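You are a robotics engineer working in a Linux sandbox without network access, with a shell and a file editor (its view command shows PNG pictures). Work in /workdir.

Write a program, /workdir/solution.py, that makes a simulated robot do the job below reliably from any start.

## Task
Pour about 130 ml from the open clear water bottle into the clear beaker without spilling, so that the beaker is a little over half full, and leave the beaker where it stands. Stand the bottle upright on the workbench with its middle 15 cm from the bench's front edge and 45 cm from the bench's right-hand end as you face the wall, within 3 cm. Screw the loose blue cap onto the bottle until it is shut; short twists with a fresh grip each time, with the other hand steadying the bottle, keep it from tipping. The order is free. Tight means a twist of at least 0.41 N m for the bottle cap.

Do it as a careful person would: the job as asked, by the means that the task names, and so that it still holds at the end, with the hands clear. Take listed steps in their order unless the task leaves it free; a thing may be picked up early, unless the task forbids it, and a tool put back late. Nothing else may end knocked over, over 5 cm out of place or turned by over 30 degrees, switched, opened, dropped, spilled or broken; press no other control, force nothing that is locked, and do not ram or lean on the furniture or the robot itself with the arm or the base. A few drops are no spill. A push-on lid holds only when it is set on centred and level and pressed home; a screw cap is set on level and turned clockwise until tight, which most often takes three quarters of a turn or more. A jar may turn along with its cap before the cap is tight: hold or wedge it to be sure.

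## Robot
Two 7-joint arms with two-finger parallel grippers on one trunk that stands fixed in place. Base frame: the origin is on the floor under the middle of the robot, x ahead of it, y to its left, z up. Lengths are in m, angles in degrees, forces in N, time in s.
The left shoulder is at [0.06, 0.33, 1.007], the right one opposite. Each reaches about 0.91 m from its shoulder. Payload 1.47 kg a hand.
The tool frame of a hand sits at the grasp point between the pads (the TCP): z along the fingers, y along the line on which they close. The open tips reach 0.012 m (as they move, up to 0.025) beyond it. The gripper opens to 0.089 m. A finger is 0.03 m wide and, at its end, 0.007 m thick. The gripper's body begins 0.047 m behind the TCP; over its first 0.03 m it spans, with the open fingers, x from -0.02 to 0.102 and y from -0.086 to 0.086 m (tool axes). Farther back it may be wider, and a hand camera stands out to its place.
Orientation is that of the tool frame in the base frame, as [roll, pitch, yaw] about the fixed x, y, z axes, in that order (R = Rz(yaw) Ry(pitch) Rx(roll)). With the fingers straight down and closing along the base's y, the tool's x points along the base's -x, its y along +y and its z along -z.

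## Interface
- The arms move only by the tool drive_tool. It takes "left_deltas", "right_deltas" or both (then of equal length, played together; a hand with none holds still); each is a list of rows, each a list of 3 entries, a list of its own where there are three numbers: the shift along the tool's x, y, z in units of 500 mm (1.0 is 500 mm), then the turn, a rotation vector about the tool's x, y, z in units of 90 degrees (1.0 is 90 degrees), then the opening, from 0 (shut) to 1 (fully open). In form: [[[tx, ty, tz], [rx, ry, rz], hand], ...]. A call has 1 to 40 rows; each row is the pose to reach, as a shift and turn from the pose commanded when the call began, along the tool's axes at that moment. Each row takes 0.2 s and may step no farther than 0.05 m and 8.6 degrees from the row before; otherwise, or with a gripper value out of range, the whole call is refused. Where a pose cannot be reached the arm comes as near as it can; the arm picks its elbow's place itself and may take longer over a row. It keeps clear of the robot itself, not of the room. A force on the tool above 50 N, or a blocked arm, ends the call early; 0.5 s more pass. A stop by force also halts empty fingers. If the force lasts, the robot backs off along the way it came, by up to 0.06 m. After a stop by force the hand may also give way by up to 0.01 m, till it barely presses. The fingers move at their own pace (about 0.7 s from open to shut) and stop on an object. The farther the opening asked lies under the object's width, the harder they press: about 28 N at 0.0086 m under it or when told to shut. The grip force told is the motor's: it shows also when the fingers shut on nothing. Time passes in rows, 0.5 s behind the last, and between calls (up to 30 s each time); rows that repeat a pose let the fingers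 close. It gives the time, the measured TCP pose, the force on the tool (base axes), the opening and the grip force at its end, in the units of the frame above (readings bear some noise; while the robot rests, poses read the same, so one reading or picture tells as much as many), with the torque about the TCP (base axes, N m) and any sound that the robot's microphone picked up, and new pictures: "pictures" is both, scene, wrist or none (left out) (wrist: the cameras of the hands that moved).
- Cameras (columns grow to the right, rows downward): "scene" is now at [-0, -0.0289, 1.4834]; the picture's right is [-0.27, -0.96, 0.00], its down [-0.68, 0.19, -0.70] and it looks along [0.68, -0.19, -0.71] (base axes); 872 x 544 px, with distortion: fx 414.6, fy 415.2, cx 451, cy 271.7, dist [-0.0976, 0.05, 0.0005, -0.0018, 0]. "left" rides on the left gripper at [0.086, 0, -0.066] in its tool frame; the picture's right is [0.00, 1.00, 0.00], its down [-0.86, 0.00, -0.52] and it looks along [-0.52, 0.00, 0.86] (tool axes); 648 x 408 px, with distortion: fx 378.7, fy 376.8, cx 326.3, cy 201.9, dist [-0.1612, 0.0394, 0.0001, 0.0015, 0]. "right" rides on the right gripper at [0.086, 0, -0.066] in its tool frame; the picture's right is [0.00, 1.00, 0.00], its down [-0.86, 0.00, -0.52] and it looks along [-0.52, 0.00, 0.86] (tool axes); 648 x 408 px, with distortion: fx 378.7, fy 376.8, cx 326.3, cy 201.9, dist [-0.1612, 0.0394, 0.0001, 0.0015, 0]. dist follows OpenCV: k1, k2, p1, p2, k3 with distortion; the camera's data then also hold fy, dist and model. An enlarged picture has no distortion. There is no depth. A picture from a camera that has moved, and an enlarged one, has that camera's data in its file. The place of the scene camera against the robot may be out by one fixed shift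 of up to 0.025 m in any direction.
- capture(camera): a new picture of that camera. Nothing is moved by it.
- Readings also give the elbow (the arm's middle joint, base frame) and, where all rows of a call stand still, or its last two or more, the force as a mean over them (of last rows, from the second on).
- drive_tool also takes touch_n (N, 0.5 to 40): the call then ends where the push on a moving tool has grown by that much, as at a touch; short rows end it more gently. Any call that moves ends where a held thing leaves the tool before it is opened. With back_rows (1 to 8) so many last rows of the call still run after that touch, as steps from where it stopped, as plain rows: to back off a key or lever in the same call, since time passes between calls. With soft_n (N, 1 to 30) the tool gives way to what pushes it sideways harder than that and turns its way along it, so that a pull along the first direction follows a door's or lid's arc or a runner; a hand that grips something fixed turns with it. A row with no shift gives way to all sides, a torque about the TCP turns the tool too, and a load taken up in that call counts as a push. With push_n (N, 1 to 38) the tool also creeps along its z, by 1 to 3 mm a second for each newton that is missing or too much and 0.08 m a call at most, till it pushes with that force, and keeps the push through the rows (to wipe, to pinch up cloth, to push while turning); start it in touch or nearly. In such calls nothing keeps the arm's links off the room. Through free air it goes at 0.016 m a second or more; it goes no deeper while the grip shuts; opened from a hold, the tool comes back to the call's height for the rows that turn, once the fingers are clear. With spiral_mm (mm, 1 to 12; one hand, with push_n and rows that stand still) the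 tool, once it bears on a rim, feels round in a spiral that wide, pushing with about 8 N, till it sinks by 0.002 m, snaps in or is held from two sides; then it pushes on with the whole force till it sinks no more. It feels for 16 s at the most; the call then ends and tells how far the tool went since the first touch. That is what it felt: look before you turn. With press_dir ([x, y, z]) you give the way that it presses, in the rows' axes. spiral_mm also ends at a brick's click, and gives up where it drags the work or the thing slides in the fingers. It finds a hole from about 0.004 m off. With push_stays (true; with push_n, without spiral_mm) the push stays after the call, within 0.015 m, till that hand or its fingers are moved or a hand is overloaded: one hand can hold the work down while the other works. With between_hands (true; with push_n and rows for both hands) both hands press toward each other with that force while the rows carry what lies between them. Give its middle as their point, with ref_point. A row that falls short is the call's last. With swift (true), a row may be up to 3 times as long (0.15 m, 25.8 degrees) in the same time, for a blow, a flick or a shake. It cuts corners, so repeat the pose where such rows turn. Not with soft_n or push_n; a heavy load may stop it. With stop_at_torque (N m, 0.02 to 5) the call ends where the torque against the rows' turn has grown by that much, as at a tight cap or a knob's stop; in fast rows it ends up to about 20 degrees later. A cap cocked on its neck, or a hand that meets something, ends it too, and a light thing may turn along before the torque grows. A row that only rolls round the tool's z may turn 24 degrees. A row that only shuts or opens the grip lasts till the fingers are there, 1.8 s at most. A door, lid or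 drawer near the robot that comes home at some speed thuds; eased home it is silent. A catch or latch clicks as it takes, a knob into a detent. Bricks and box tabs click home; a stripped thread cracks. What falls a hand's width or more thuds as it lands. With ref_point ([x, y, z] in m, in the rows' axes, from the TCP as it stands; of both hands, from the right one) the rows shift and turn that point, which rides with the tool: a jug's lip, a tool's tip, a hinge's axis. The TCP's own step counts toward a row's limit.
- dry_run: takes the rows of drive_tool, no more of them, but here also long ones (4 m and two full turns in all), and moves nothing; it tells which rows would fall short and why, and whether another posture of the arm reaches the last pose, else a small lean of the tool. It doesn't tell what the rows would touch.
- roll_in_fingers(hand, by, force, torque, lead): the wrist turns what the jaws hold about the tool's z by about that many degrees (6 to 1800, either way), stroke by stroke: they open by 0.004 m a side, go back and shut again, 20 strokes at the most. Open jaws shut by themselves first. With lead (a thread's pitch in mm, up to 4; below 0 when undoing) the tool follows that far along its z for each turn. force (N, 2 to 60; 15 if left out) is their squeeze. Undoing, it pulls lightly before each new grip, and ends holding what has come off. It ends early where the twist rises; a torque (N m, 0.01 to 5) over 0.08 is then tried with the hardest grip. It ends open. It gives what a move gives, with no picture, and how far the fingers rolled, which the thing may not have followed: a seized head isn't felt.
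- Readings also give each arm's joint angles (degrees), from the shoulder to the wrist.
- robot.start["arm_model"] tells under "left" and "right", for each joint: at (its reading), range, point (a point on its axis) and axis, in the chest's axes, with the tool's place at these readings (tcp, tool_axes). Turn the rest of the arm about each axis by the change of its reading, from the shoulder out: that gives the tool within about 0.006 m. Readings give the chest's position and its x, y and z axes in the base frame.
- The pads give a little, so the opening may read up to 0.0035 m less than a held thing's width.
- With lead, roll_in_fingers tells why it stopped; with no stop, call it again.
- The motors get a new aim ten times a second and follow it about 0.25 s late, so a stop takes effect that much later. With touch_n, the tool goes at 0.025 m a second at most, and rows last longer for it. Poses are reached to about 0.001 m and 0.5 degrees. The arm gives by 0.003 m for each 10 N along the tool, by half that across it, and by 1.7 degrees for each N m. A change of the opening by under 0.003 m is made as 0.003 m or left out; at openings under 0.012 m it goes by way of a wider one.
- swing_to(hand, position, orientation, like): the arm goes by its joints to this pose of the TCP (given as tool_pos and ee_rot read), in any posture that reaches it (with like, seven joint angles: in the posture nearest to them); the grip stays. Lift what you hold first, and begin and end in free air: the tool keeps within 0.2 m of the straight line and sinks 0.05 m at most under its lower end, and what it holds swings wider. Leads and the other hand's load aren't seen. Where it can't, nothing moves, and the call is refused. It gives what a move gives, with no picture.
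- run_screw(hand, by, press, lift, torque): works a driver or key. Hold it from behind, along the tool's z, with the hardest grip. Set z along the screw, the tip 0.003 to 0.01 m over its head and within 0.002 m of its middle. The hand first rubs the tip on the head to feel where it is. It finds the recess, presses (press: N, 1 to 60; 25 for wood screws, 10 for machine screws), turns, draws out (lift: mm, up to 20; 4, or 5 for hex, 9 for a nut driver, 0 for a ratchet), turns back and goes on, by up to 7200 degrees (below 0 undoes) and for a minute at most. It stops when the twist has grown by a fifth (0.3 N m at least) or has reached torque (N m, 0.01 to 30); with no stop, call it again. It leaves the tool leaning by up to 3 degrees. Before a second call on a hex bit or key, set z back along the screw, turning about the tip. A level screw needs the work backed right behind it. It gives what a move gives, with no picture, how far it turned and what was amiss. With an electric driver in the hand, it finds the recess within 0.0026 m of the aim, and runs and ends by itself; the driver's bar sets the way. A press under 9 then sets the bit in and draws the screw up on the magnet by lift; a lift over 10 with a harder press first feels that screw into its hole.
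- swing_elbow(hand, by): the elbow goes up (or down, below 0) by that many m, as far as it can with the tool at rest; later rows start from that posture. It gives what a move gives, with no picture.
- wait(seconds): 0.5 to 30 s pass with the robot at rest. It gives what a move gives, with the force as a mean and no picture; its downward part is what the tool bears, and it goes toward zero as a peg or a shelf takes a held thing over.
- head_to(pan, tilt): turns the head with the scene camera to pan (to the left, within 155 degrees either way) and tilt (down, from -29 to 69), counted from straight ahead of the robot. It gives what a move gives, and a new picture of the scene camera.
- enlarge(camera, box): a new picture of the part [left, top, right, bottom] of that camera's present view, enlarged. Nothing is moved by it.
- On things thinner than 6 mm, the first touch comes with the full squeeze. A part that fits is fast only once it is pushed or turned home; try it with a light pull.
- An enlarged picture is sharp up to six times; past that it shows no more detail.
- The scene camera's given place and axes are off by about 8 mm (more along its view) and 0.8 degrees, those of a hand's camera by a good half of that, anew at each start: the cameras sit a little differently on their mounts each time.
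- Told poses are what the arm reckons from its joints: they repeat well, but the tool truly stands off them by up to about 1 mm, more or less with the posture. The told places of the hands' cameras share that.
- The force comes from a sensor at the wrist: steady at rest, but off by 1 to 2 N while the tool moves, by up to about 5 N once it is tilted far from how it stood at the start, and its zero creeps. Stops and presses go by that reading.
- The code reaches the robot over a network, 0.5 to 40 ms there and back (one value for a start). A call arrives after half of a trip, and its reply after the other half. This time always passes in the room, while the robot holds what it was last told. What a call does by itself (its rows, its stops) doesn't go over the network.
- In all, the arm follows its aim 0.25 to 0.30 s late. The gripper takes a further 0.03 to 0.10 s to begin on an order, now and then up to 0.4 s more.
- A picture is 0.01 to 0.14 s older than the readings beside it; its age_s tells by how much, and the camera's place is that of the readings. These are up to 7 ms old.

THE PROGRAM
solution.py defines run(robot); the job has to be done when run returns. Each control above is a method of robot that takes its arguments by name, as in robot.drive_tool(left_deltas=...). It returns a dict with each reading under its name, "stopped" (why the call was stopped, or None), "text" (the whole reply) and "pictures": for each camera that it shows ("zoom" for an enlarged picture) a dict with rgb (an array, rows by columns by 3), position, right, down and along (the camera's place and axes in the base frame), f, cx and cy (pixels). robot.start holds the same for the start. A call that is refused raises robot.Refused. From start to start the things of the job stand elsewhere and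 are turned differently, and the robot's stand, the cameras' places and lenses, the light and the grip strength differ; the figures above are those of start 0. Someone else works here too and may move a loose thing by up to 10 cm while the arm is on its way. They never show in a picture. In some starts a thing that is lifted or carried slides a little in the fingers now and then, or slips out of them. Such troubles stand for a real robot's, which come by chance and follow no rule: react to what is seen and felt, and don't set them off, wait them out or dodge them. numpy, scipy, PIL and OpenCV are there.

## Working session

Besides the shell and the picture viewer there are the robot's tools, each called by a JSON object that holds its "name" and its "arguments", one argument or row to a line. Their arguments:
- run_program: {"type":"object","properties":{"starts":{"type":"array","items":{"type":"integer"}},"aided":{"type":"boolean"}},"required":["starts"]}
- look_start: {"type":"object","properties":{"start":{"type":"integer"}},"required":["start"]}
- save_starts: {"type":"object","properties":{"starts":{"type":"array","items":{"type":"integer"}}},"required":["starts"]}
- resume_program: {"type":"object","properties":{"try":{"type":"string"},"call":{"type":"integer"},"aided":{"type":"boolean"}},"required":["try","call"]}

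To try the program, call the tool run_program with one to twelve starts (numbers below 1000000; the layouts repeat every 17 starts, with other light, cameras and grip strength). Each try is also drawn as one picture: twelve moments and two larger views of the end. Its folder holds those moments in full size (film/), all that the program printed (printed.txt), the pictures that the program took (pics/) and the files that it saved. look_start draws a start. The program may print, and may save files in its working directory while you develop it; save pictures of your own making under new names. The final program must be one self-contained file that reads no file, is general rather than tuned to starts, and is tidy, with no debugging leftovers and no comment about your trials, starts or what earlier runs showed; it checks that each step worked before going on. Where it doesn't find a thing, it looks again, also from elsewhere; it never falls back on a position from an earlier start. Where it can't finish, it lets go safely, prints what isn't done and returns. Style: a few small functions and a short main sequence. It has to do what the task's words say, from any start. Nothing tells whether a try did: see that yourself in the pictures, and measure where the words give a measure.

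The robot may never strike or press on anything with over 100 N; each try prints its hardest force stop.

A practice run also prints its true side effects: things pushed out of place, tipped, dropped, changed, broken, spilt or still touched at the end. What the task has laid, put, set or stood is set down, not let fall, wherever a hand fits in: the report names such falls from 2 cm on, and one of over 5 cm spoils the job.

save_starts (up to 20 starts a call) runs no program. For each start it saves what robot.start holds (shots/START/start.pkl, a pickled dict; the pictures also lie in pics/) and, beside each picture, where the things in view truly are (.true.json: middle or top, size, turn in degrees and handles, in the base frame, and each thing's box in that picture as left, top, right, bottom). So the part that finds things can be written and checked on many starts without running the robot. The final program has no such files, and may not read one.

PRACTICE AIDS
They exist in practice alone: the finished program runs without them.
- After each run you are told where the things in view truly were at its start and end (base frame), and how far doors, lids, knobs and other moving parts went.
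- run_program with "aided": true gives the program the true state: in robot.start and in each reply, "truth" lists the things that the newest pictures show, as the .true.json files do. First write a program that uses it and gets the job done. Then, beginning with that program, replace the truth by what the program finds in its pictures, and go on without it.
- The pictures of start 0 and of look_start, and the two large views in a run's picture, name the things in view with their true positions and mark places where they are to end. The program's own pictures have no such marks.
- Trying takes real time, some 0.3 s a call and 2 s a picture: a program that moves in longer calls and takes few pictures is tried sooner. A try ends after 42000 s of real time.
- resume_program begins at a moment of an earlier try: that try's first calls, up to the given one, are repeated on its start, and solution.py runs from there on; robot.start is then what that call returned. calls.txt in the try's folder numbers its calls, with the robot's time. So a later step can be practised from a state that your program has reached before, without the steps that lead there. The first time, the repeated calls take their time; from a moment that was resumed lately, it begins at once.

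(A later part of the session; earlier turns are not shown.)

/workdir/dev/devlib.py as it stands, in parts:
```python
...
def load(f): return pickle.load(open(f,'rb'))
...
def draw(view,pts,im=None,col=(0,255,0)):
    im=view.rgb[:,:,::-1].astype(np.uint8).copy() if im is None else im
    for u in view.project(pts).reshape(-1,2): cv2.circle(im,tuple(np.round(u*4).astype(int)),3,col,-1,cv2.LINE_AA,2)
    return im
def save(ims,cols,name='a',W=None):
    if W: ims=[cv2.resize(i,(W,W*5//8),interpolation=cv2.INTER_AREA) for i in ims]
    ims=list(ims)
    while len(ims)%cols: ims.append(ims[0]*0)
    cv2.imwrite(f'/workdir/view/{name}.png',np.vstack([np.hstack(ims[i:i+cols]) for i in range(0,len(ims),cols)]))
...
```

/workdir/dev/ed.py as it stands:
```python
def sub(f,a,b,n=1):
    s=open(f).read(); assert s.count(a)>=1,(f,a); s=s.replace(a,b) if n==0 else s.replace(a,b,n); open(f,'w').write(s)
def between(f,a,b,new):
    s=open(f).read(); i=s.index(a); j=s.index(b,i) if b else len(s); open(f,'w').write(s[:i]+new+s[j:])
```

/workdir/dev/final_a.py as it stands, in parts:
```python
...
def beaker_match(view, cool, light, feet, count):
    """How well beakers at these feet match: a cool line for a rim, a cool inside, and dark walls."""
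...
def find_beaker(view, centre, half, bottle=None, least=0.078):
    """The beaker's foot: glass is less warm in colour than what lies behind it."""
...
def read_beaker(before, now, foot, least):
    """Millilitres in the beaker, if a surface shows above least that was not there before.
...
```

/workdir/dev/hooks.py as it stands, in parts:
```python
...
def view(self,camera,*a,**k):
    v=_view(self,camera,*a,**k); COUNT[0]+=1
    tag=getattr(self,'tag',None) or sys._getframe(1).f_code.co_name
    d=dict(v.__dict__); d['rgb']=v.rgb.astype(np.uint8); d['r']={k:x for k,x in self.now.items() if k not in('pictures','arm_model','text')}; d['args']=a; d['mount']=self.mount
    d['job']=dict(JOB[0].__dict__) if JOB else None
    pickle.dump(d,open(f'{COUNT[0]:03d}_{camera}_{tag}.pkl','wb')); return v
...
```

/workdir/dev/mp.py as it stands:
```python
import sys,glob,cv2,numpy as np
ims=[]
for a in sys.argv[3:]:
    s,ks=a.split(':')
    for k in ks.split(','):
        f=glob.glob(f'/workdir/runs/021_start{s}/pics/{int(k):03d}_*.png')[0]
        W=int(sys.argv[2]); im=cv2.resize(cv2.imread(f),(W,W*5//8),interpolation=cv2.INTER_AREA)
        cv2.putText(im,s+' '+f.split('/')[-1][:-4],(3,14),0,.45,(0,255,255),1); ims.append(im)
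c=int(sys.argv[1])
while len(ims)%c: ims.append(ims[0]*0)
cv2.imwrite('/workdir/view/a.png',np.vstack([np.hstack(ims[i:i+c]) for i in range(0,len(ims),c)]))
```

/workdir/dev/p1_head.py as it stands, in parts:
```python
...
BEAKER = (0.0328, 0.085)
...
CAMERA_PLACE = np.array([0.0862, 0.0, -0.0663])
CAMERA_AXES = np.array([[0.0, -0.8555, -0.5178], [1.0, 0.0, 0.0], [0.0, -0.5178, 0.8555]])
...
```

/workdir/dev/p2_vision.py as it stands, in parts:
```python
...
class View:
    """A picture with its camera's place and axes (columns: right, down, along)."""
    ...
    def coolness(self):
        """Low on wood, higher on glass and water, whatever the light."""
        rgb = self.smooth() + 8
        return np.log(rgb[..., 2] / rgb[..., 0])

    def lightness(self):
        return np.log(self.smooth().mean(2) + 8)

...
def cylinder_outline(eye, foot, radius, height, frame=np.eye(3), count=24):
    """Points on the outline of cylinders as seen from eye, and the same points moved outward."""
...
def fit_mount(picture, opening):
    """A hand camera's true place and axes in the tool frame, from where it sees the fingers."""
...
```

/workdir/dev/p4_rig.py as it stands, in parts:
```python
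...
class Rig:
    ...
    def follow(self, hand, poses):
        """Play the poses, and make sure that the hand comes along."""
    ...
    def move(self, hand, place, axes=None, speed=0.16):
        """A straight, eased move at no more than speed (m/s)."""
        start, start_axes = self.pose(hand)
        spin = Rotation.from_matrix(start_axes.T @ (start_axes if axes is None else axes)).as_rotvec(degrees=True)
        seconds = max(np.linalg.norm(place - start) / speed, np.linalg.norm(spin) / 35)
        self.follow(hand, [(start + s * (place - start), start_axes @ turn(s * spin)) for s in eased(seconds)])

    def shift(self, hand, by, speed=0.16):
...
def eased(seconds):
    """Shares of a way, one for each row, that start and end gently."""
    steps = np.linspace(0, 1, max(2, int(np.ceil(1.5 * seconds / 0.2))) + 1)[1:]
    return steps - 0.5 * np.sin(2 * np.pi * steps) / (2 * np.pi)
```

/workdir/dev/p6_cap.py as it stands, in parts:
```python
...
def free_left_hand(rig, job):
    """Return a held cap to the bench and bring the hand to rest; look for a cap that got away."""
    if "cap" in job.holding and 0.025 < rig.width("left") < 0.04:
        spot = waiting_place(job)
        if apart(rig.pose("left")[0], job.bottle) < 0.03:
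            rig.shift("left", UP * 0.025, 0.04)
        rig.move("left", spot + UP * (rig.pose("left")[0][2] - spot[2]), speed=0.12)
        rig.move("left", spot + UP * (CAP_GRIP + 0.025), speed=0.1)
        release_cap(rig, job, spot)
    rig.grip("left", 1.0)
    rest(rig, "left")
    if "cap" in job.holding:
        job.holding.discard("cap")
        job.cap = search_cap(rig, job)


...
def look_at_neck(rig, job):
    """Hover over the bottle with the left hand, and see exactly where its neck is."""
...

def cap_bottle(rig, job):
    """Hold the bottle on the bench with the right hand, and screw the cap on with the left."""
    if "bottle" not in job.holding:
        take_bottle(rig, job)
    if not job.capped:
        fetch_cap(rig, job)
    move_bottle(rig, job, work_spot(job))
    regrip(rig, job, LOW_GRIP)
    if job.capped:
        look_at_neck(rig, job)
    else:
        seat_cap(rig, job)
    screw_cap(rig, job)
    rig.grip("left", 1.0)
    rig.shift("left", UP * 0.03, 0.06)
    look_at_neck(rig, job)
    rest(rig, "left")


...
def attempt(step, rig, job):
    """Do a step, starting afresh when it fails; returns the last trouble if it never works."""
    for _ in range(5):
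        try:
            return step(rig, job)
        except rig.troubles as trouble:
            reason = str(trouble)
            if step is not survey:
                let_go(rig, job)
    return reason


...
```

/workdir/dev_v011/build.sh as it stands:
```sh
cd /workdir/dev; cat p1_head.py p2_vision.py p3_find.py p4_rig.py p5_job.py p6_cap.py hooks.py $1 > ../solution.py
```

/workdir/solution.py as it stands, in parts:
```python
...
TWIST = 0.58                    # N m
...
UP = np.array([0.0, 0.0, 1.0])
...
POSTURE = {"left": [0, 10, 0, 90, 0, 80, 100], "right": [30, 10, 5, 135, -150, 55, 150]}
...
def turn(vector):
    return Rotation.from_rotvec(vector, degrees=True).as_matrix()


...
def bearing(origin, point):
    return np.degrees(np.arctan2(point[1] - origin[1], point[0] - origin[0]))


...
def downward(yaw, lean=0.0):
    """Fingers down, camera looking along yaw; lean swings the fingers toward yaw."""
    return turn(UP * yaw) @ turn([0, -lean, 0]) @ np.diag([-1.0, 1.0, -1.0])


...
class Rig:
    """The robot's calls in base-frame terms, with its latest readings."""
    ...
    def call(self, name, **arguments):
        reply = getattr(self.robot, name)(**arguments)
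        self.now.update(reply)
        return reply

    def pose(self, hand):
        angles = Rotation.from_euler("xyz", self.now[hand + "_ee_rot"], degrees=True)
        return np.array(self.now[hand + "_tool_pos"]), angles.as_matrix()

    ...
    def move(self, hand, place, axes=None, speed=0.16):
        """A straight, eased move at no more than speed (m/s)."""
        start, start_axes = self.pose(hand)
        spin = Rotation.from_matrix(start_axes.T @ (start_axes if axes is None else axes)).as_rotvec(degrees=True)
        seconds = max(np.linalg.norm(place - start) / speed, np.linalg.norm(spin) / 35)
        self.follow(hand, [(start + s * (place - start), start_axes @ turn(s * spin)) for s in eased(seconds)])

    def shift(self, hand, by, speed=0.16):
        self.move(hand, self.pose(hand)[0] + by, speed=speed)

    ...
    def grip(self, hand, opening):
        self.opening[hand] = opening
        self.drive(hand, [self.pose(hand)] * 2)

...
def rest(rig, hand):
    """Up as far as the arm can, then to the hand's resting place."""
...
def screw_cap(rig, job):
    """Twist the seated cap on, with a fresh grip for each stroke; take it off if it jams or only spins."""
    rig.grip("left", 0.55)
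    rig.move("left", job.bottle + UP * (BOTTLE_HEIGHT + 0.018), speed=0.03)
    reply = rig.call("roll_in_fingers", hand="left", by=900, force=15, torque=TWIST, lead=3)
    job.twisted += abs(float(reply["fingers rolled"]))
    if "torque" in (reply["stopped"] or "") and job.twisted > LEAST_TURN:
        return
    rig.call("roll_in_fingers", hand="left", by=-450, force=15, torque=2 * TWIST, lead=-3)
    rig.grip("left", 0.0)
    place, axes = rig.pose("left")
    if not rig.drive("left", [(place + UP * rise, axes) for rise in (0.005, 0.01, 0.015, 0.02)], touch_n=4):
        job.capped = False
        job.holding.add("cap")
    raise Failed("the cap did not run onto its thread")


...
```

View /workdir/view/a.png

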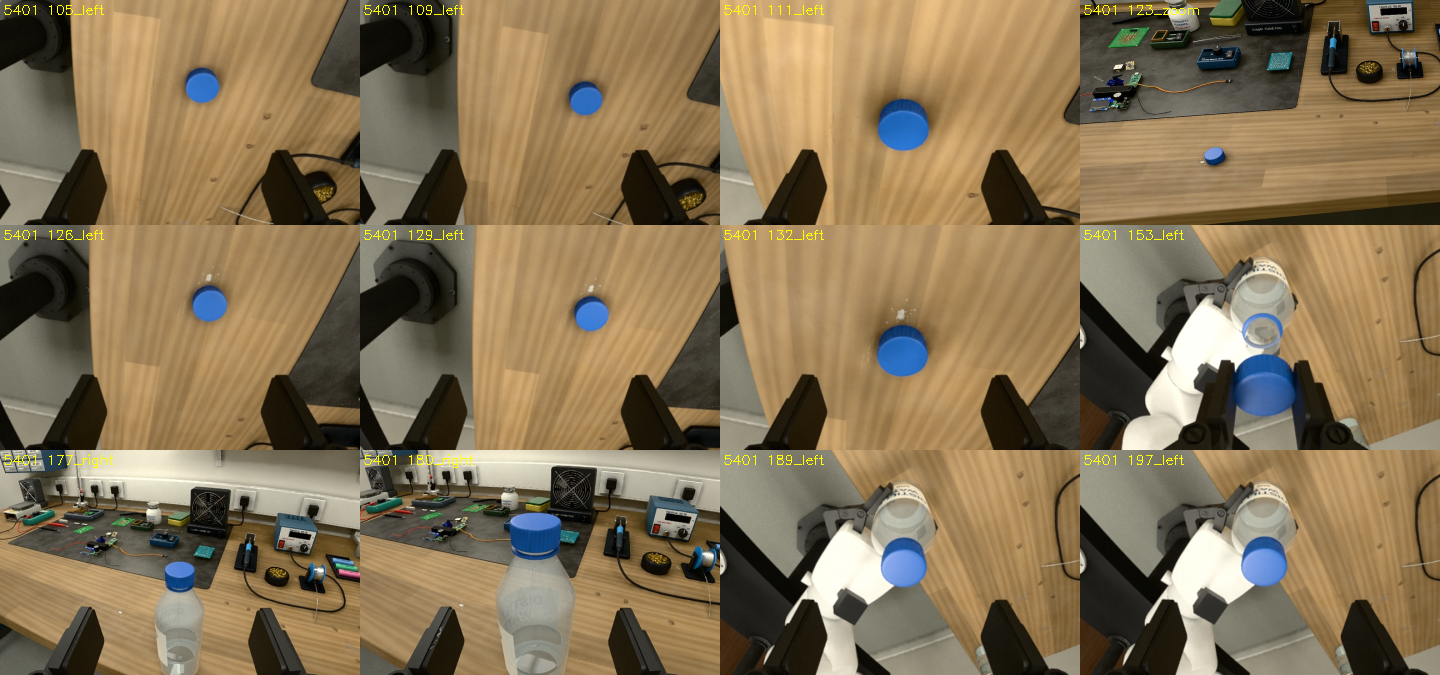

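```bash
cd /workdir/runs; python3 /workdir/dev/mp.py 4 360 7649:32,33,35,38,41,42,64,77,109,113,198,220 8771:33,66,140,162,185,207,224,250
```

```text
(no output)
```

View /workdir/view/a.png

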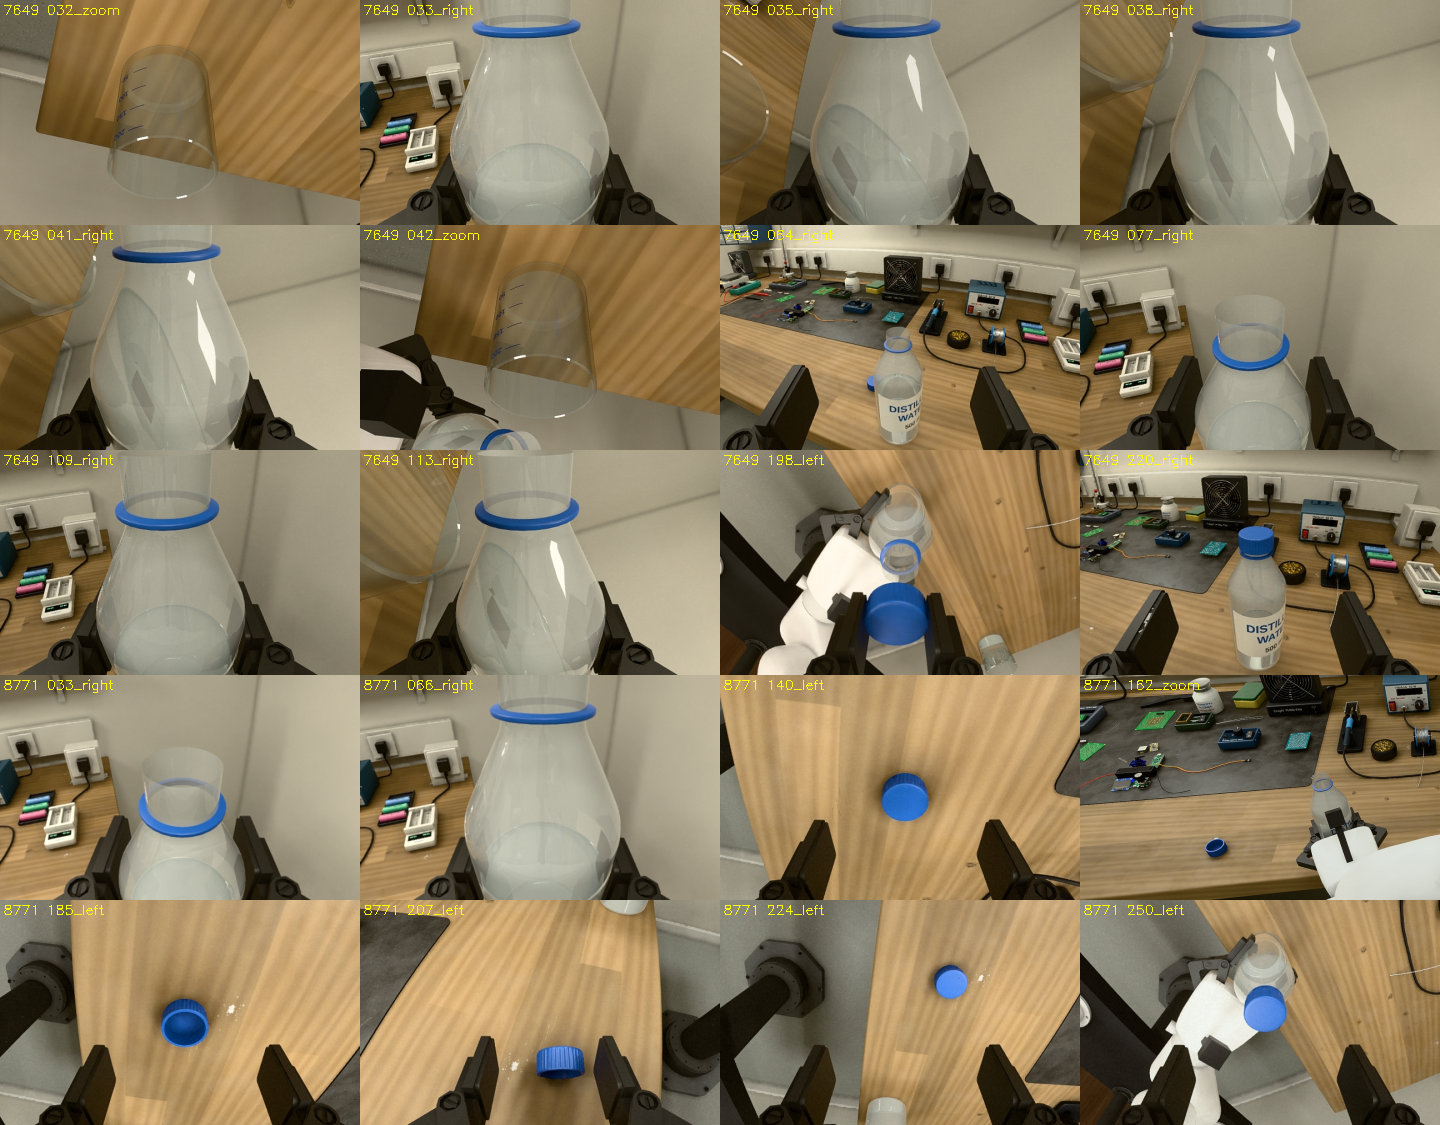

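```bash
cd /workdir/dev; cat > t_stand.py <<'E'
from devlib import *
import json
def pic(run,k):
    f=glob.glob(f'/workdir/runs/{run}/pics/{k:03d}_*.png')[0]; c=json.load(open(f[:-3]+'json')); c['rgb']=cv2.imread(f)[:,:,::-1]; return c
def mount(run):
    a,b=pic(run,0) if 0 else None,None
def left_view(run,k,m):
    c=pic(run,k); R=np.c_[c['right'],c['down'],c['along']]@CAMERA_AXES.T
    return View(c,np.array(c['position'])+R@(m[0]-CAMERA_PLACE),R@m[1])
def left_mount(run):
    c=pic(run,4); c['rgb']=np.maximum(c['rgb'],cv2.imread(f'/workdir/runs/{run}/pics/000_left.png')[:,:,::-1]); return fit_mount(c,.0887)
if __name__=='__main__':
    run='021_start7649'; m=left_mount(run); print(m[0]*1000,m[2])
    for ks in ((32,39,42),(108,114,117,120,124,127,130,133)):
        v=left_view(run,ks[0],m); foot=find_beaker(v,np.array([.633,-.19,.85]),.025,least=.0); print(foot*1000)
        for k in ks:
            v=left_view(run,k,m); print(k,v.rgb.shape,round(float(beaker_match(v,v.coolness(),v.lightness(),foot,24)),3), read_beaker(left_view(run,ks[1],m),v,foot,-10))
E
python3 t_stand.py; python3 mp.py 4 360 54321:110,132,153,164,170,192,204,210,225,245,258,270
```

```text
[ 86.56   2.4  -63.55] 0.84
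[ 629.7 -196.   850. ]
32 (411, 648, 3) 0.147 None
39 (411, 648, 3) 0.05 None
42 (411, 648, 3) 0.052 None
[ 631.7 -193.3  850. ]
108 (411, 648, 3) 0.153 None
114 (411, 648, 3) 0.147 None
117 (411, 648, 3) 0.146 None
120 (411, 648, 3) 0.143 None
124 (411, 648, 3) 0.143 None
127 (411, 648, 3) 0.143 None
130 (411, 648, 3) 0.142 None
133 (411, 648, 3) 0.137 None
```

View /workdir/view/a.png

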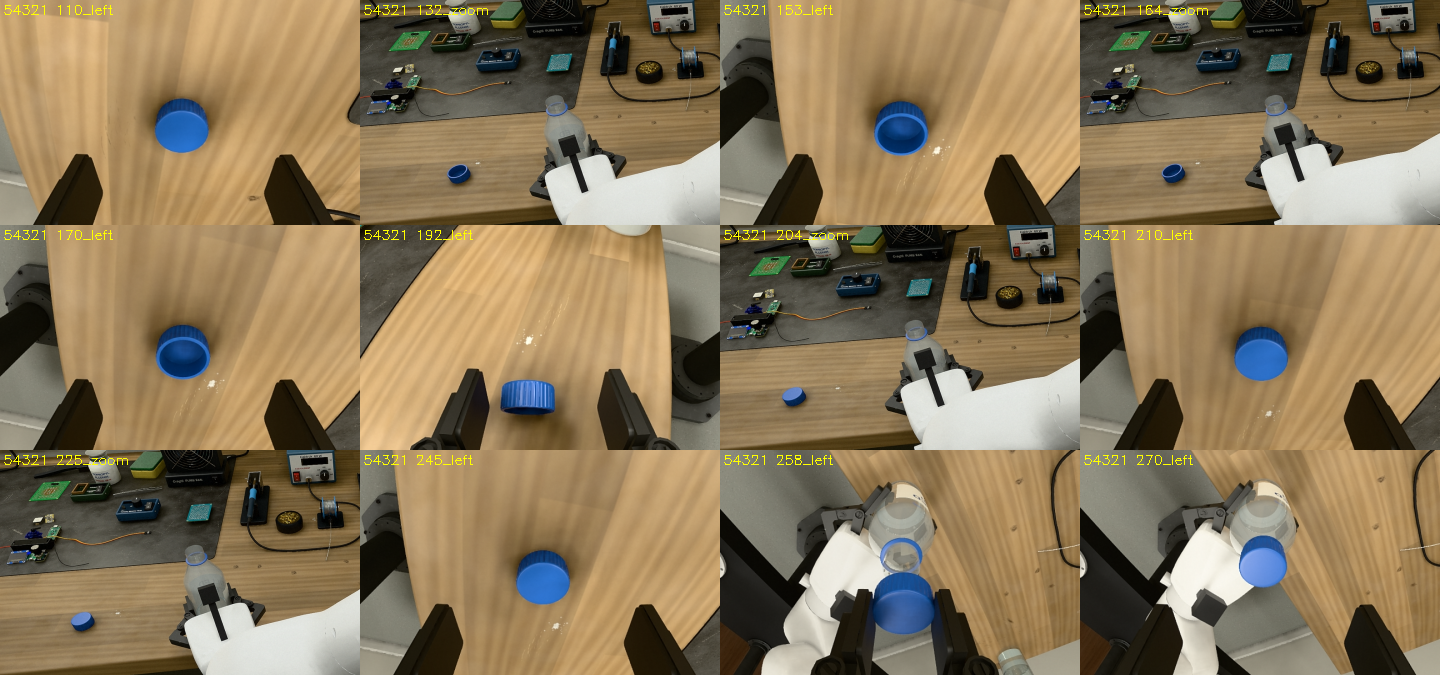

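```bash
cd /workdir/dev; cat > t_stand2.py <<'E'
from t_stand import *
run='021_start7649'; m=left_mount(run); ims=[]
for k in (32,39,42,76,108,114):
    c=pic(run,k); v=left_view(run,k,m); foot=find_beaker(v,np.array([.633,-.19,.85]),.025,least=.0)
    print(k,c['position'],c['along'],c['right'],c['f'],c['cx'],c['cy'],c['age_s'],foot*1000,round(float(beaker_match(v,v.coolness(),v.lightness(),foot,24)),3))
    ims.append(draw(v,cylinder_outline(v.place,np.array([.6297,-.196,.85]),*BEAKER)[0][::3]))
save(ims[:3],3,W=480)
E
python3 t_stand2.py; sed -n 20,36p ../runs/021_start7649/calls.txt | tr '\n' ';'
```

```text
32 [0.5601, 0.0214, 1.0952] [0.2396, -0.7048, -0.6679] [0.9466, 0.3225, -0.0008] 804.0 312.7 208.3 0.1 [ 629.7 -196.   850. ] 0.147
39 [0.5604, 0.022, 1.0951] [0.2394, -0.7061, -0.6664] [0.9467, 0.3222, -0.0013] 816.2 337.1 198.3 0.103 [ 632. -194.  850.] 0.147
42 [0.5604, 0.0219, 1.0951] [0.2392, -0.7062, -0.6664] [0.9467, 0.3221, -0.0014] 816.2 337.1 198.3 0.092 [ 632. -194.  850.] 0.147
76 [0.5589, 0.0155, 1.0955] [0.2371, -0.7019, -0.6716] [0.9473, 0.3206, -0.0006] 803.6 322.5 204.0 0.105 [ 632.7 -195.3  850. ] 0.152
108 [0.5612, 0.017, 1.0954] [0.2348, -0.7054, -0.6688] [0.9484, 0.3171, -0.0015] 804.0 320.5 206.1 0.09 [ 631.7 -193.3  850. ] 0.153
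114 [0.5611, 0.0173, 1.0956] [0.2356, -0.7058, -0.6681] [0.9483, 0.3173, -0.0009] 799.3 319.3 211.6 0.091 [ 632.3 -194.   850. ] 0.155
20 33.9 s drive_tool;21 38.0 s drive_tool;22 43.6 s drive_tool;23 43.6 s dry_run;24 49.4 s drive_tool;25 49.4 s enlarge;26 49.9 s capture;27 53.1 s drive_tool;28 53.1 s capture;29 54.7 s drive_tool;30 54.8 s capture;31 54.9 s enlarge;32 56.2 s drive_tool;33 56.2 s capture;34 56.3 s enlarge;35 58.3 s drive_tool;36 61.3 s drive_tool;
```

View /workdir/view/a.png

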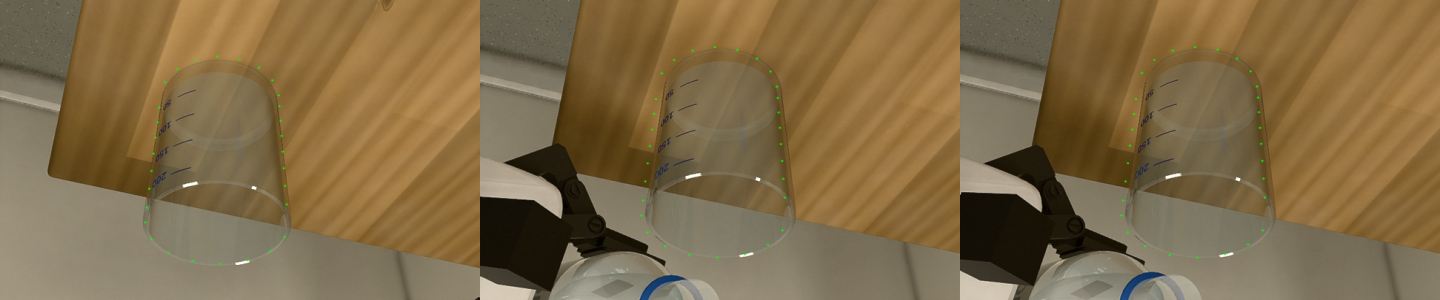

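```bash
cd /workdir/dev; cat > /tmp/x.py <<'E'


def run(robot):
    robot.start.setdefault('pictures',{})
    rig=Rig(robot)
    def t(tag):
        p,a=rig.pose('left'); print(tag,p.round(4),'yaw %.0f'%bearing([0,0],-a[:,0]),rig.now['left_joint angles'],rig.now['stopped'])
    t('before')
    r=rig.call("roll_in_fingers", hand="left", by=900, force=15, torque=TWIST, lead=3)
    print(r['fingers rolled'],r['strokes'],r['text'][-330:]); t('rolled')
    rig.grip("left",1.0); rig.shift("left",UP*.03,.06); t('up')
    try: rig.move('left',rig.pose('left')[0]+UP*.018,downward(-120),.12)
    except Failed as e: print(repr(e),rig.now['text'][-400:])
    t('look')
    print([j['range'] for j in robot.start['arm_model']['left']['joints']] if 'arm_model' in robot.start else '')
E
cat p[0-9]_*.py /tmp/x.py > ../solution.py; python3 -c "
import pickle; m=pickle.load(open('/workdir/shots/0/start.pkl','rb'))['arm_model']['left']; j=m['joints'] if 'joints' in m else m; print(str(j[-1] if isinstance(j,list) else j)[:400], m.get('tool_axes') if isinstance(m,dict) else '')"
```

```text
{'at': [85.8, -25.22, -35.52, 81.74, -16.4, 118.15, -134.9], 'range': [[-175.0, 175.0], [-116.0, 118.0], [-175.0, 175.0], [-3.0, 181.0], [-175.0, 175.0], [-95.0, 178.0], [-175.0, 175.0]], 'point': [[0.06, 0.33, 0.0], [0.06, 0.33, 0.0], [0.0509, 0.4545, 0.2651], [0.0841, 0.4182, 0.2833], [0.2878, 0.2449, 0.5109], [0.2878, 0.2449, 0.5109], [0.3417, 0.1911, 0.414]], 'axis': [[0.0, 0.0, -1.0], [0.9973 [[-1.0, -0.0013, -0.002], [-0.0013, 1.0, -0.0004], [0.002, -0.0004, -1.0]]
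```

{"name": "resume_program", "arguments": {
  "try": "021_start5401",
  "call": 136
}}

```text
start 5401: the program crashed; ended at 173 s after 4 calls; force stops 0; side effects: water bottle is still touched; water bottle/cap was dropped, not set down; picture: runs/022_start5401/film.png
truly, at the start (base frame, m): water bottle middle [0.592, -0.069, 0.944], turned 151.0 degrees; beaker middle [0.603, -0.229, 0.893], turned -138.0 degrees; workbench middle [0.95, 0.6, 0.425], turned -90.0 degrees
truly, at the end (base frame, m): water bottle middle [0.6, 0.199, 0.944], turned 165.0 degrees; beaker middle [0.603, -0.229, 0.893], turned -138.0 degrees; workbench middle [0.95, 0.6, 0.425], turned -90.0 degrees; brass tip cleaner middle [0.91, 0.04, 0.863], turned -90.0 degrees; servo plug middle [0.923, 0.364, 0.853], turned 0.0 degrees; soldering iron middle [0.979, 0.125, 0.891], turned 0.0 degrees; solder wire middle [0.888, -0.052, 0.876]; iron cord middle [0.902, -0.032, 0.857]; header board middle [0.98, 0.255, 0.858], turned -90.0 degrees; black lead middle [0.849, 0.517, 0.864]; solder spool middle [0.92, -0.055, 0.888], turned to -0.0 degrees (shut 0.0, open 360.0); solder reel stand middle [0.92, -0.055, 0.874], turned -90.0 degrees; iron rest middle [1.007, 0.125, 0.876], turned -90.0 degrees; servo lead middle [0.911, 0.483, 0.856]; servo tester switch middle [0.995, 0.369, 0.88], turned to -12.0 degrees (shut -12.0, open 12.0)
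truly, parts that move: solder spool turns from 0 (shut) to 360 (open) degrees: -0 at the start, -0 to -0 on the way, -0 at the end; servo tester switch turns from -12 (shut) to 12 (open) degrees: -12 at the start, -12 to -12 on the way, -12 at the end
before [0.601  0.1985 1.064 ] yaw -120 [-5.3, 17.5, 23.6, 80.2, -6.8, 84.0, 78.4] None
0.0 0 ht_grip_force: 26.9
right_joint angles: [37.9, 43.2, 17.9, 96.5, -144.3, 61.3, 146.5]
right_elbow: [0.2369, -0.172, 1.1871]
chest position: [0.0001, -0.0, 1.007]
chest axes: [[1.0, 0.0, 0.0], [0.0, 1.0, 0.0], [0.0, 0.0, 1.0]]
head pan, tilt: [-8.0, 41.9]
fingers rolled: 0.0
strokes: 0
stopped: the jaws are shut, and hold nothing
rolled [0.6011 0.1984 1.0641] yaw -120 [-5.3, 17.5, 23.6, 80.2, -6.9, 84.0, 78.0] the jaws are shut, and hold nothing
up [0.601  0.1985 1.0936] yaw -120 [-4.4, 18.6, 23.5, 73.8, -7.2, 89.3, 78.0] None
look [0.6012 0.1984 1.1114] yaw -120 [-3.6, 19.6, 23.3, 69.4, -7.5, 92.6, 78.6] None
Traceback (most recent call last):
  File "solution.py", line 1192, in run
    print([j['range'] for j in robot.start['arm_model']['left']['joints']] if 'arm_model' in robot.start else '')
                               ~~~~~~~~~~~~~~~~~~~~~~~~~~~~~~~~^^^^^^^^^^
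KeyError: 'joints'
```

```bash
cd /workdir; cp dev/final_a.py solution.py; md5sum solution.py; ls runs/021_start5401/film; sed -n 160,172p runs/021_start5401/calls.txt | tr '\n' ';'; echo; grep -h "screw_cap None" runs/0{12,15,20}_*/log.txt | sed 's/.*q\[/q[/' | sort | awk '{print}' | head -40
```

```text
95dfa7e007bd50f44e1c9192d54ee915  solution.py
00_0s.png
01_12s.png
02_30s.png
03_51s.png
04_68s.png
05_91s.png
06_103s.png
07_121s.png
08_146s.png
09_184s.png
10_223s.png
11_272s.png
160 225.2 s drive_tool;161 229.6 s drive_tool;162 229.6 s capture;163 231.0 s drive_tool;164 234.0 s drive_tool;165 246.3 s roll_in_fingers;166 247.7 s drive_tool;167 249.0 s drive_tool;168 250.0 s drive_tool;169 250.0 s capture;170 253.8 s drive_tool;171 253.8 s dry_run;172 255.4 s drive_tool;
q[-2, 28, 21, 67, -10, 86, -12] g0.0503
q[-3, 16, 20, 84, -5, 81, -12] g0.0504
q[-3, 16, 20, 84, -6, 81, -12] g0.0490
q[-3, 17, 20, 82, -6, 82, -12] g0.0504
q[-3, 17, 21, 82, -6, 82, -11] g0.0503
q[-3, 26, 22, 71, -10, 84, -10] g0.0504
q[-4, 16, 21, 83, -6, 81, -12] g0.0504
q[-4, 16, 21, 84, -6, 81, -12] g0.0503
q[-4, 18, 22, 82, -6, 82, -11] g0.0506
q[-4, 28, 24, 67, -11, 87, -11] g0.0503
q[-4, 29, 24, 66, -12, 87, -10] g0.0504
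q[-7, 18, 26, 81, -8, 82, -10] g0.0505
q[0, 15, 15, 84, -4, 81, -14] g0.0504
q[0, 6, 16, 95, -2, 79, 47] g0.0504
q[1, 5, 14, 97, -2, 78, 46] g0.0506
q[1, 5, 15, 97, -2, 78, 45] g0.0503
q[1, 6, 14, 95, -2, 79, 47] g0.0504
q[2, 15, 13, 84, -3, 80, 44] g0.0504
q[2, 17, 14, 82, -4, 83, 48] g0.0505
q[2, 4, 12, 98, -2, 78, 46] g0.0503
q[3, 17, 13, 82, -4, 82, 44] g0.0504
q[3, 5, 13, 97, -2, 78, 46] g0.0504
q[4, 8, 11, 94, -2, 79, 44] g0.0505
q[5, 16, 10, 83, -3, 81, 45] g0.0504
q[9, 4, 7, 98, 0, 78, 44] g0.0504
```

View /workdir/runs/021_start5401/film.png

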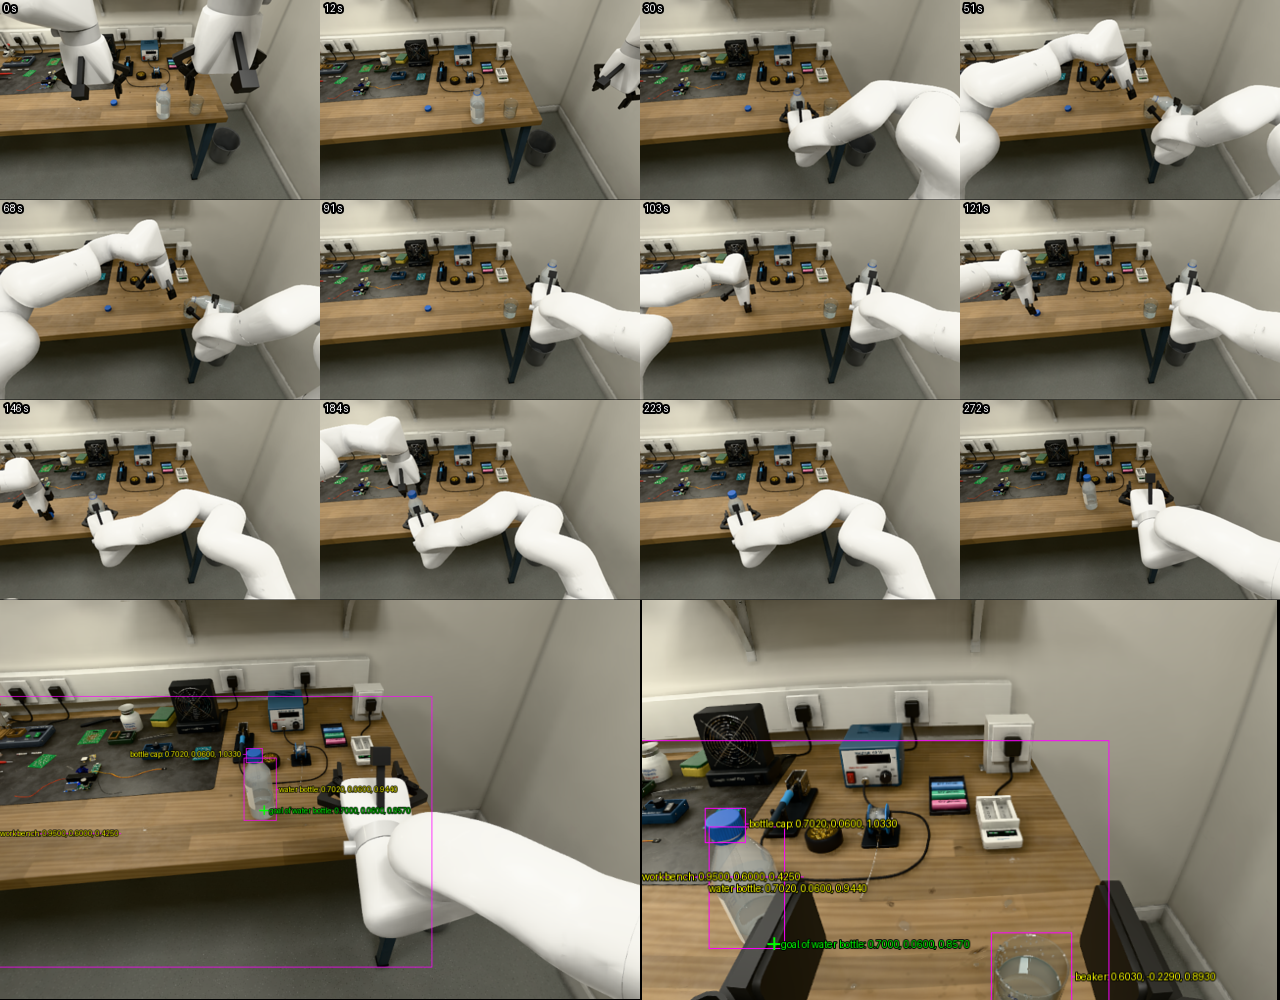

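```bash
cd /workdir; python3 - <<'E'
import cv2,numpy as np
a=cv2.imread('runs/021_start5401/film/09_184s.png'); print(a.shape)
h,w=a.shape[:2]
c=cv2.resize(a[int(.05*h):int(.75*h),int(.1*w):int(.5*w)],None,fx=2,fy=2,interpolation=cv2.INTER_CUBIC)
b=cv2.imread('runs/021_start5401/pics/180_right.png')[40:240,240:400]; b=cv2.resize(b,None,fx=c.shape[0]/b.shape[0],fy=c.shape[0]/b.shape[0],interpolation=cv2.INTER_CUBIC)
cv2.imwrite('view/a.png',np.hstack([c,b[:c.shape[0]]]))
E
cat runs/021_start5401/pics/153_left.json; echo; cat runs/021_start5401/pics/189_left.json
```

```text
(400, 640, 3)
{"position": [0.6456, 0.2761, 1.1708], "right": [0.8653, -0.5012, 0.0001], "down": [-0.4297, -0.7418, 0.515], "along": [-0.2581, -0.4457, -0.8571], "f": 378.7, "cx": 326.3, "cy": 201.9, "fy": 376.8, "dist": [-0.1612, 0.0394, 0.0001, 0.0015, 0], "model": "radial", "age_s": 0.04}
{"position": [0.6448, 0.2756, 1.1701], "right": [0.8635, -0.5043, -0.0011], "down": [-0.4322, -0.7412, 0.5136], "along": [-0.2599, -0.4431, -0.858], "f": 378.7, "cx": 326.3, "cy": 201.9, "fy": 376.8, "dist": [-0.1612, 0.0394, 0.0001, 0.0015, 0], "model": "radial", "age_s": 0.016}
```

View /workdir/view/a.png

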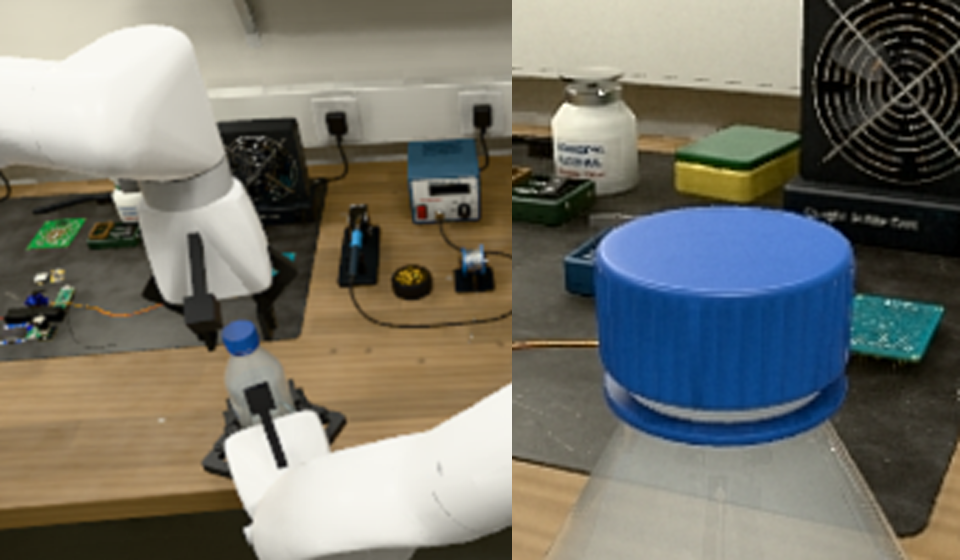

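```bash
cd /workdir/dev; python3 - <<'E'
from ed import *
sub('p4_rig.py','''        """A straight, eased move at no more than speed (m/s)."""''','''        """A straight, eased move at no more than speed (m/s), with a moment to settle at its end."""''')
sub('p4_rig.py','''        self.follow(hand, [(start + s * (place - start), start_axes @ turn(s * spin)) for s in eased(seconds)])
''','''        shares = [*eased(seconds), 1.0, 1.0]
        self.follow(hand, [(start + s * (place - start), start_axes @ turn(s * spin)) for s in shares])
''')
sub('p6_cap.py','''    rig.grip("left", 1.0)
    rig.shift("left", UP * 0.03, 0.06)
    look_at_neck(rig, job)
    rest(rig, "left")
''','''    leave_cap(rig)
    look_at_neck(rig, job)
    rest(rig, "left")
''')
sub('p6_cap.py','''def cap_bottle(rig, job):''','''def leave_cap(rig):
    """Open, rise, and unwind the wrist, however far the twisting has taken it."""
    rig.grip("left", 1.0)
    rig.shift("left", UP * 0.03, 0.06)
    place, axes = rig.pose("left")
    wound = rig.now["left_joint angles"][-1] - POSTURE["left"][-1]
    rig.move("left", place, axes @ turn(UP * np.clip(0.75 * wound, -170, 170)))


def cap_bottle(rig, job):''')
sub('p6_cap.py','''    for _ in range(5):
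        try:
            return step(rig, job)''','''    for _ in range(8):
        try:
            return step(rig, job)''')
E
cat > /tmp/x.py <<'E'


def run(robot):
    robot.start.setdefault('pictures',{})
    rig=Rig(robot)
    def t(tag):
        p,a=rig.pose('left'); print(tag,p.round(4),'yaw %.0f'%bearing([0,0],-a[:,0]),rig.now['left_joint angles'],rig.now['stopped'])
    t('before'); home=np.array([.55,.40,1.055])
    for yaws in ((-120,-240,-355),(-120,-210),(-120,-35)):
        for yaw in yaws: rig.move('left',home,downward(yaw))
        t('wound'); leave_cap(rig); t('left'); rig.move('left',home+UP*.05,downward(-120),.12); t('look')
    rest(rig,'left')
E
cat p[0-9]_*.py > final_b.py; cat final_b.py /tmp/x.py > ../solution.py
```

```text
(no output)
```

{"name": "resume_program", "arguments": {
  "try": "021_start1003",
  "call": 2
}}

```text
start 1003: the program ran to its end; ended at 76 s after 20 calls; force stops 0; side effects: none; picture: runs/023_start1003/film.png
truly, at the start (base frame, m): water bottle middle [0.599, 0.051, 0.944], turned 29.0 degrees; beaker middle [0.607, -0.21, 0.893], turned 145.0 degrees; workbench middle [0.95, 0.7, 0.425], turned -90.0 degrees
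truly, at the end (base frame, m): water bottle middle [0.599, 0.051, 0.944], turned 29.0 degrees; beaker middle [0.607, -0.21, 0.893], turned 145.0 degrees; workbench middle [0.95, 0.7, 0.425], turned -90.0 degrees
truly, parts that move: encoder knob turns from 0 (shut) to 360 (open) degrees: 0 at the start, 0 to 0 on the way, 0 at the end
before [0.42   0.4198 1.2001] yaw -60 [-12.2, -15.2, -1.4, 93.9, -0.4, 101.2, 106.3] None
wound [0.5504 0.3995 1.0559] yaw 5 [-79.5, 42.7, 100.5, 96.0, -41.9, 92.5, -152.9] None
left [0.5502 0.3994 1.085 ] yaw 175 [-72.6, 9.3, 70.4, 93.2, -8.7, 83.9, -6.5] None
look [0.5504 0.4005 1.1052] yaw -120 [-65.2, 7.4, 61.6, 89.8, -6.3, 86.4, 56.2] None
wound [0.5504 0.3994 1.0552] yaw 150 [-77.6, 10.3, 75.5, 98.7, -10.2, 78.9, -30.0] None
left [0.5498 0.4003 1.0852] yaw -112 [-62.9, 6.1, 58.2, 93.5, -5.2, 83.3, 63.3] None
look [0.5507 0.3998 1.1048] yaw -120 [-66.0, 8.3, 63.4, 89.4, -7.5, 87.0, 57.7] None
wound [0.5503 0.3999 1.0549] yaw -35 [-57.8, 4.8, 52.0, 98.9, -4.0, 78.1, 139.8] None
left [0.5505 0.3998 1.0847] yaw -65 [-63.4, 6.1, 58.8, 93.7, -5.4, 83.0, 110.6] None
look [0.5501 0.4001 1.1052] yaw -120 [-64.1, 7.3, 60.5, 89.7, -6.3, 86.7, 56.7] None
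```

```bash
cd /workdir; cp dev/final_b.py solution.py; md5sum solution.py; diff dev/final_a.py solution.py
```

```text
0ca9a7a3840db36834cf30eabd4477d6  solution.py
496c496
<         """A straight, eased move at no more than speed (m/s)."""
---
>         """A straight, eased move at no more than speed (m/s), with a moment to settle at its end."""
500c500,501
<         self.follow(hand, [(start + s * (place - start), start_axes @ turn(s * spin)) for s in eased(seconds)])
---
>         shares = [*eased(seconds), 1.0, 1.0]
>         self.follow(hand, [(start + s * (place - start), start_axes @ turn(s * spin)) for s in shares])
1091a1093,1101
> def leave_cap(rig):
>     """Open, rise, and unwind the wrist, however far the twisting has taken it."""
>     rig.grip("left", 1.0)
>     rig.shift("left", UP * 0.03, 0.06)
>     place, axes = rig.pose("left")
>     wound = rig.now["left_joint angles"][-1] - POSTURE["left"][-1]
>     rig.move("left", place, axes @ turn(UP * np.clip(0.75 * wound, -170, 170)))
> 
> 
1105,1106c1115
<     rig.grip("left", 1.0)
<     rig.shift("left", UP * 0.03, 0.06)
---
>     leave_cap(rig)
1158c1167
<     for _ in range(5):
---
>     for _ in range(8):
```

```bash
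cd /workdir; md5sum solution.py dev/final_a.py dev/final_b.py; wc -l solution.py; ls runs | tail -30
```

```text
0ca9a7a3840db36834cf30eabd4477d6  solution.py
95dfa7e007bd50f44e1c9192d54ee915  dev/final_a.py
0ca9a7a3840db36834cf30eabd4477d6  dev/final_b.py
1186 solution.py
016_start44
017_start41
018_start41
019_start41
020_start110
020_start51
020_start52
020_start54
020_start55
020_start56
020_start58
020_start59
020_start60
020_start64
020_start65
020_start76
021_start1003
021_start12346
021_start2024
021_start3150
021_start4283
021_start5401
021_start54321
021_start6527
021_start7649
021_start777777
021_start8771
021_start9893
022_start5401
023_start1003
```

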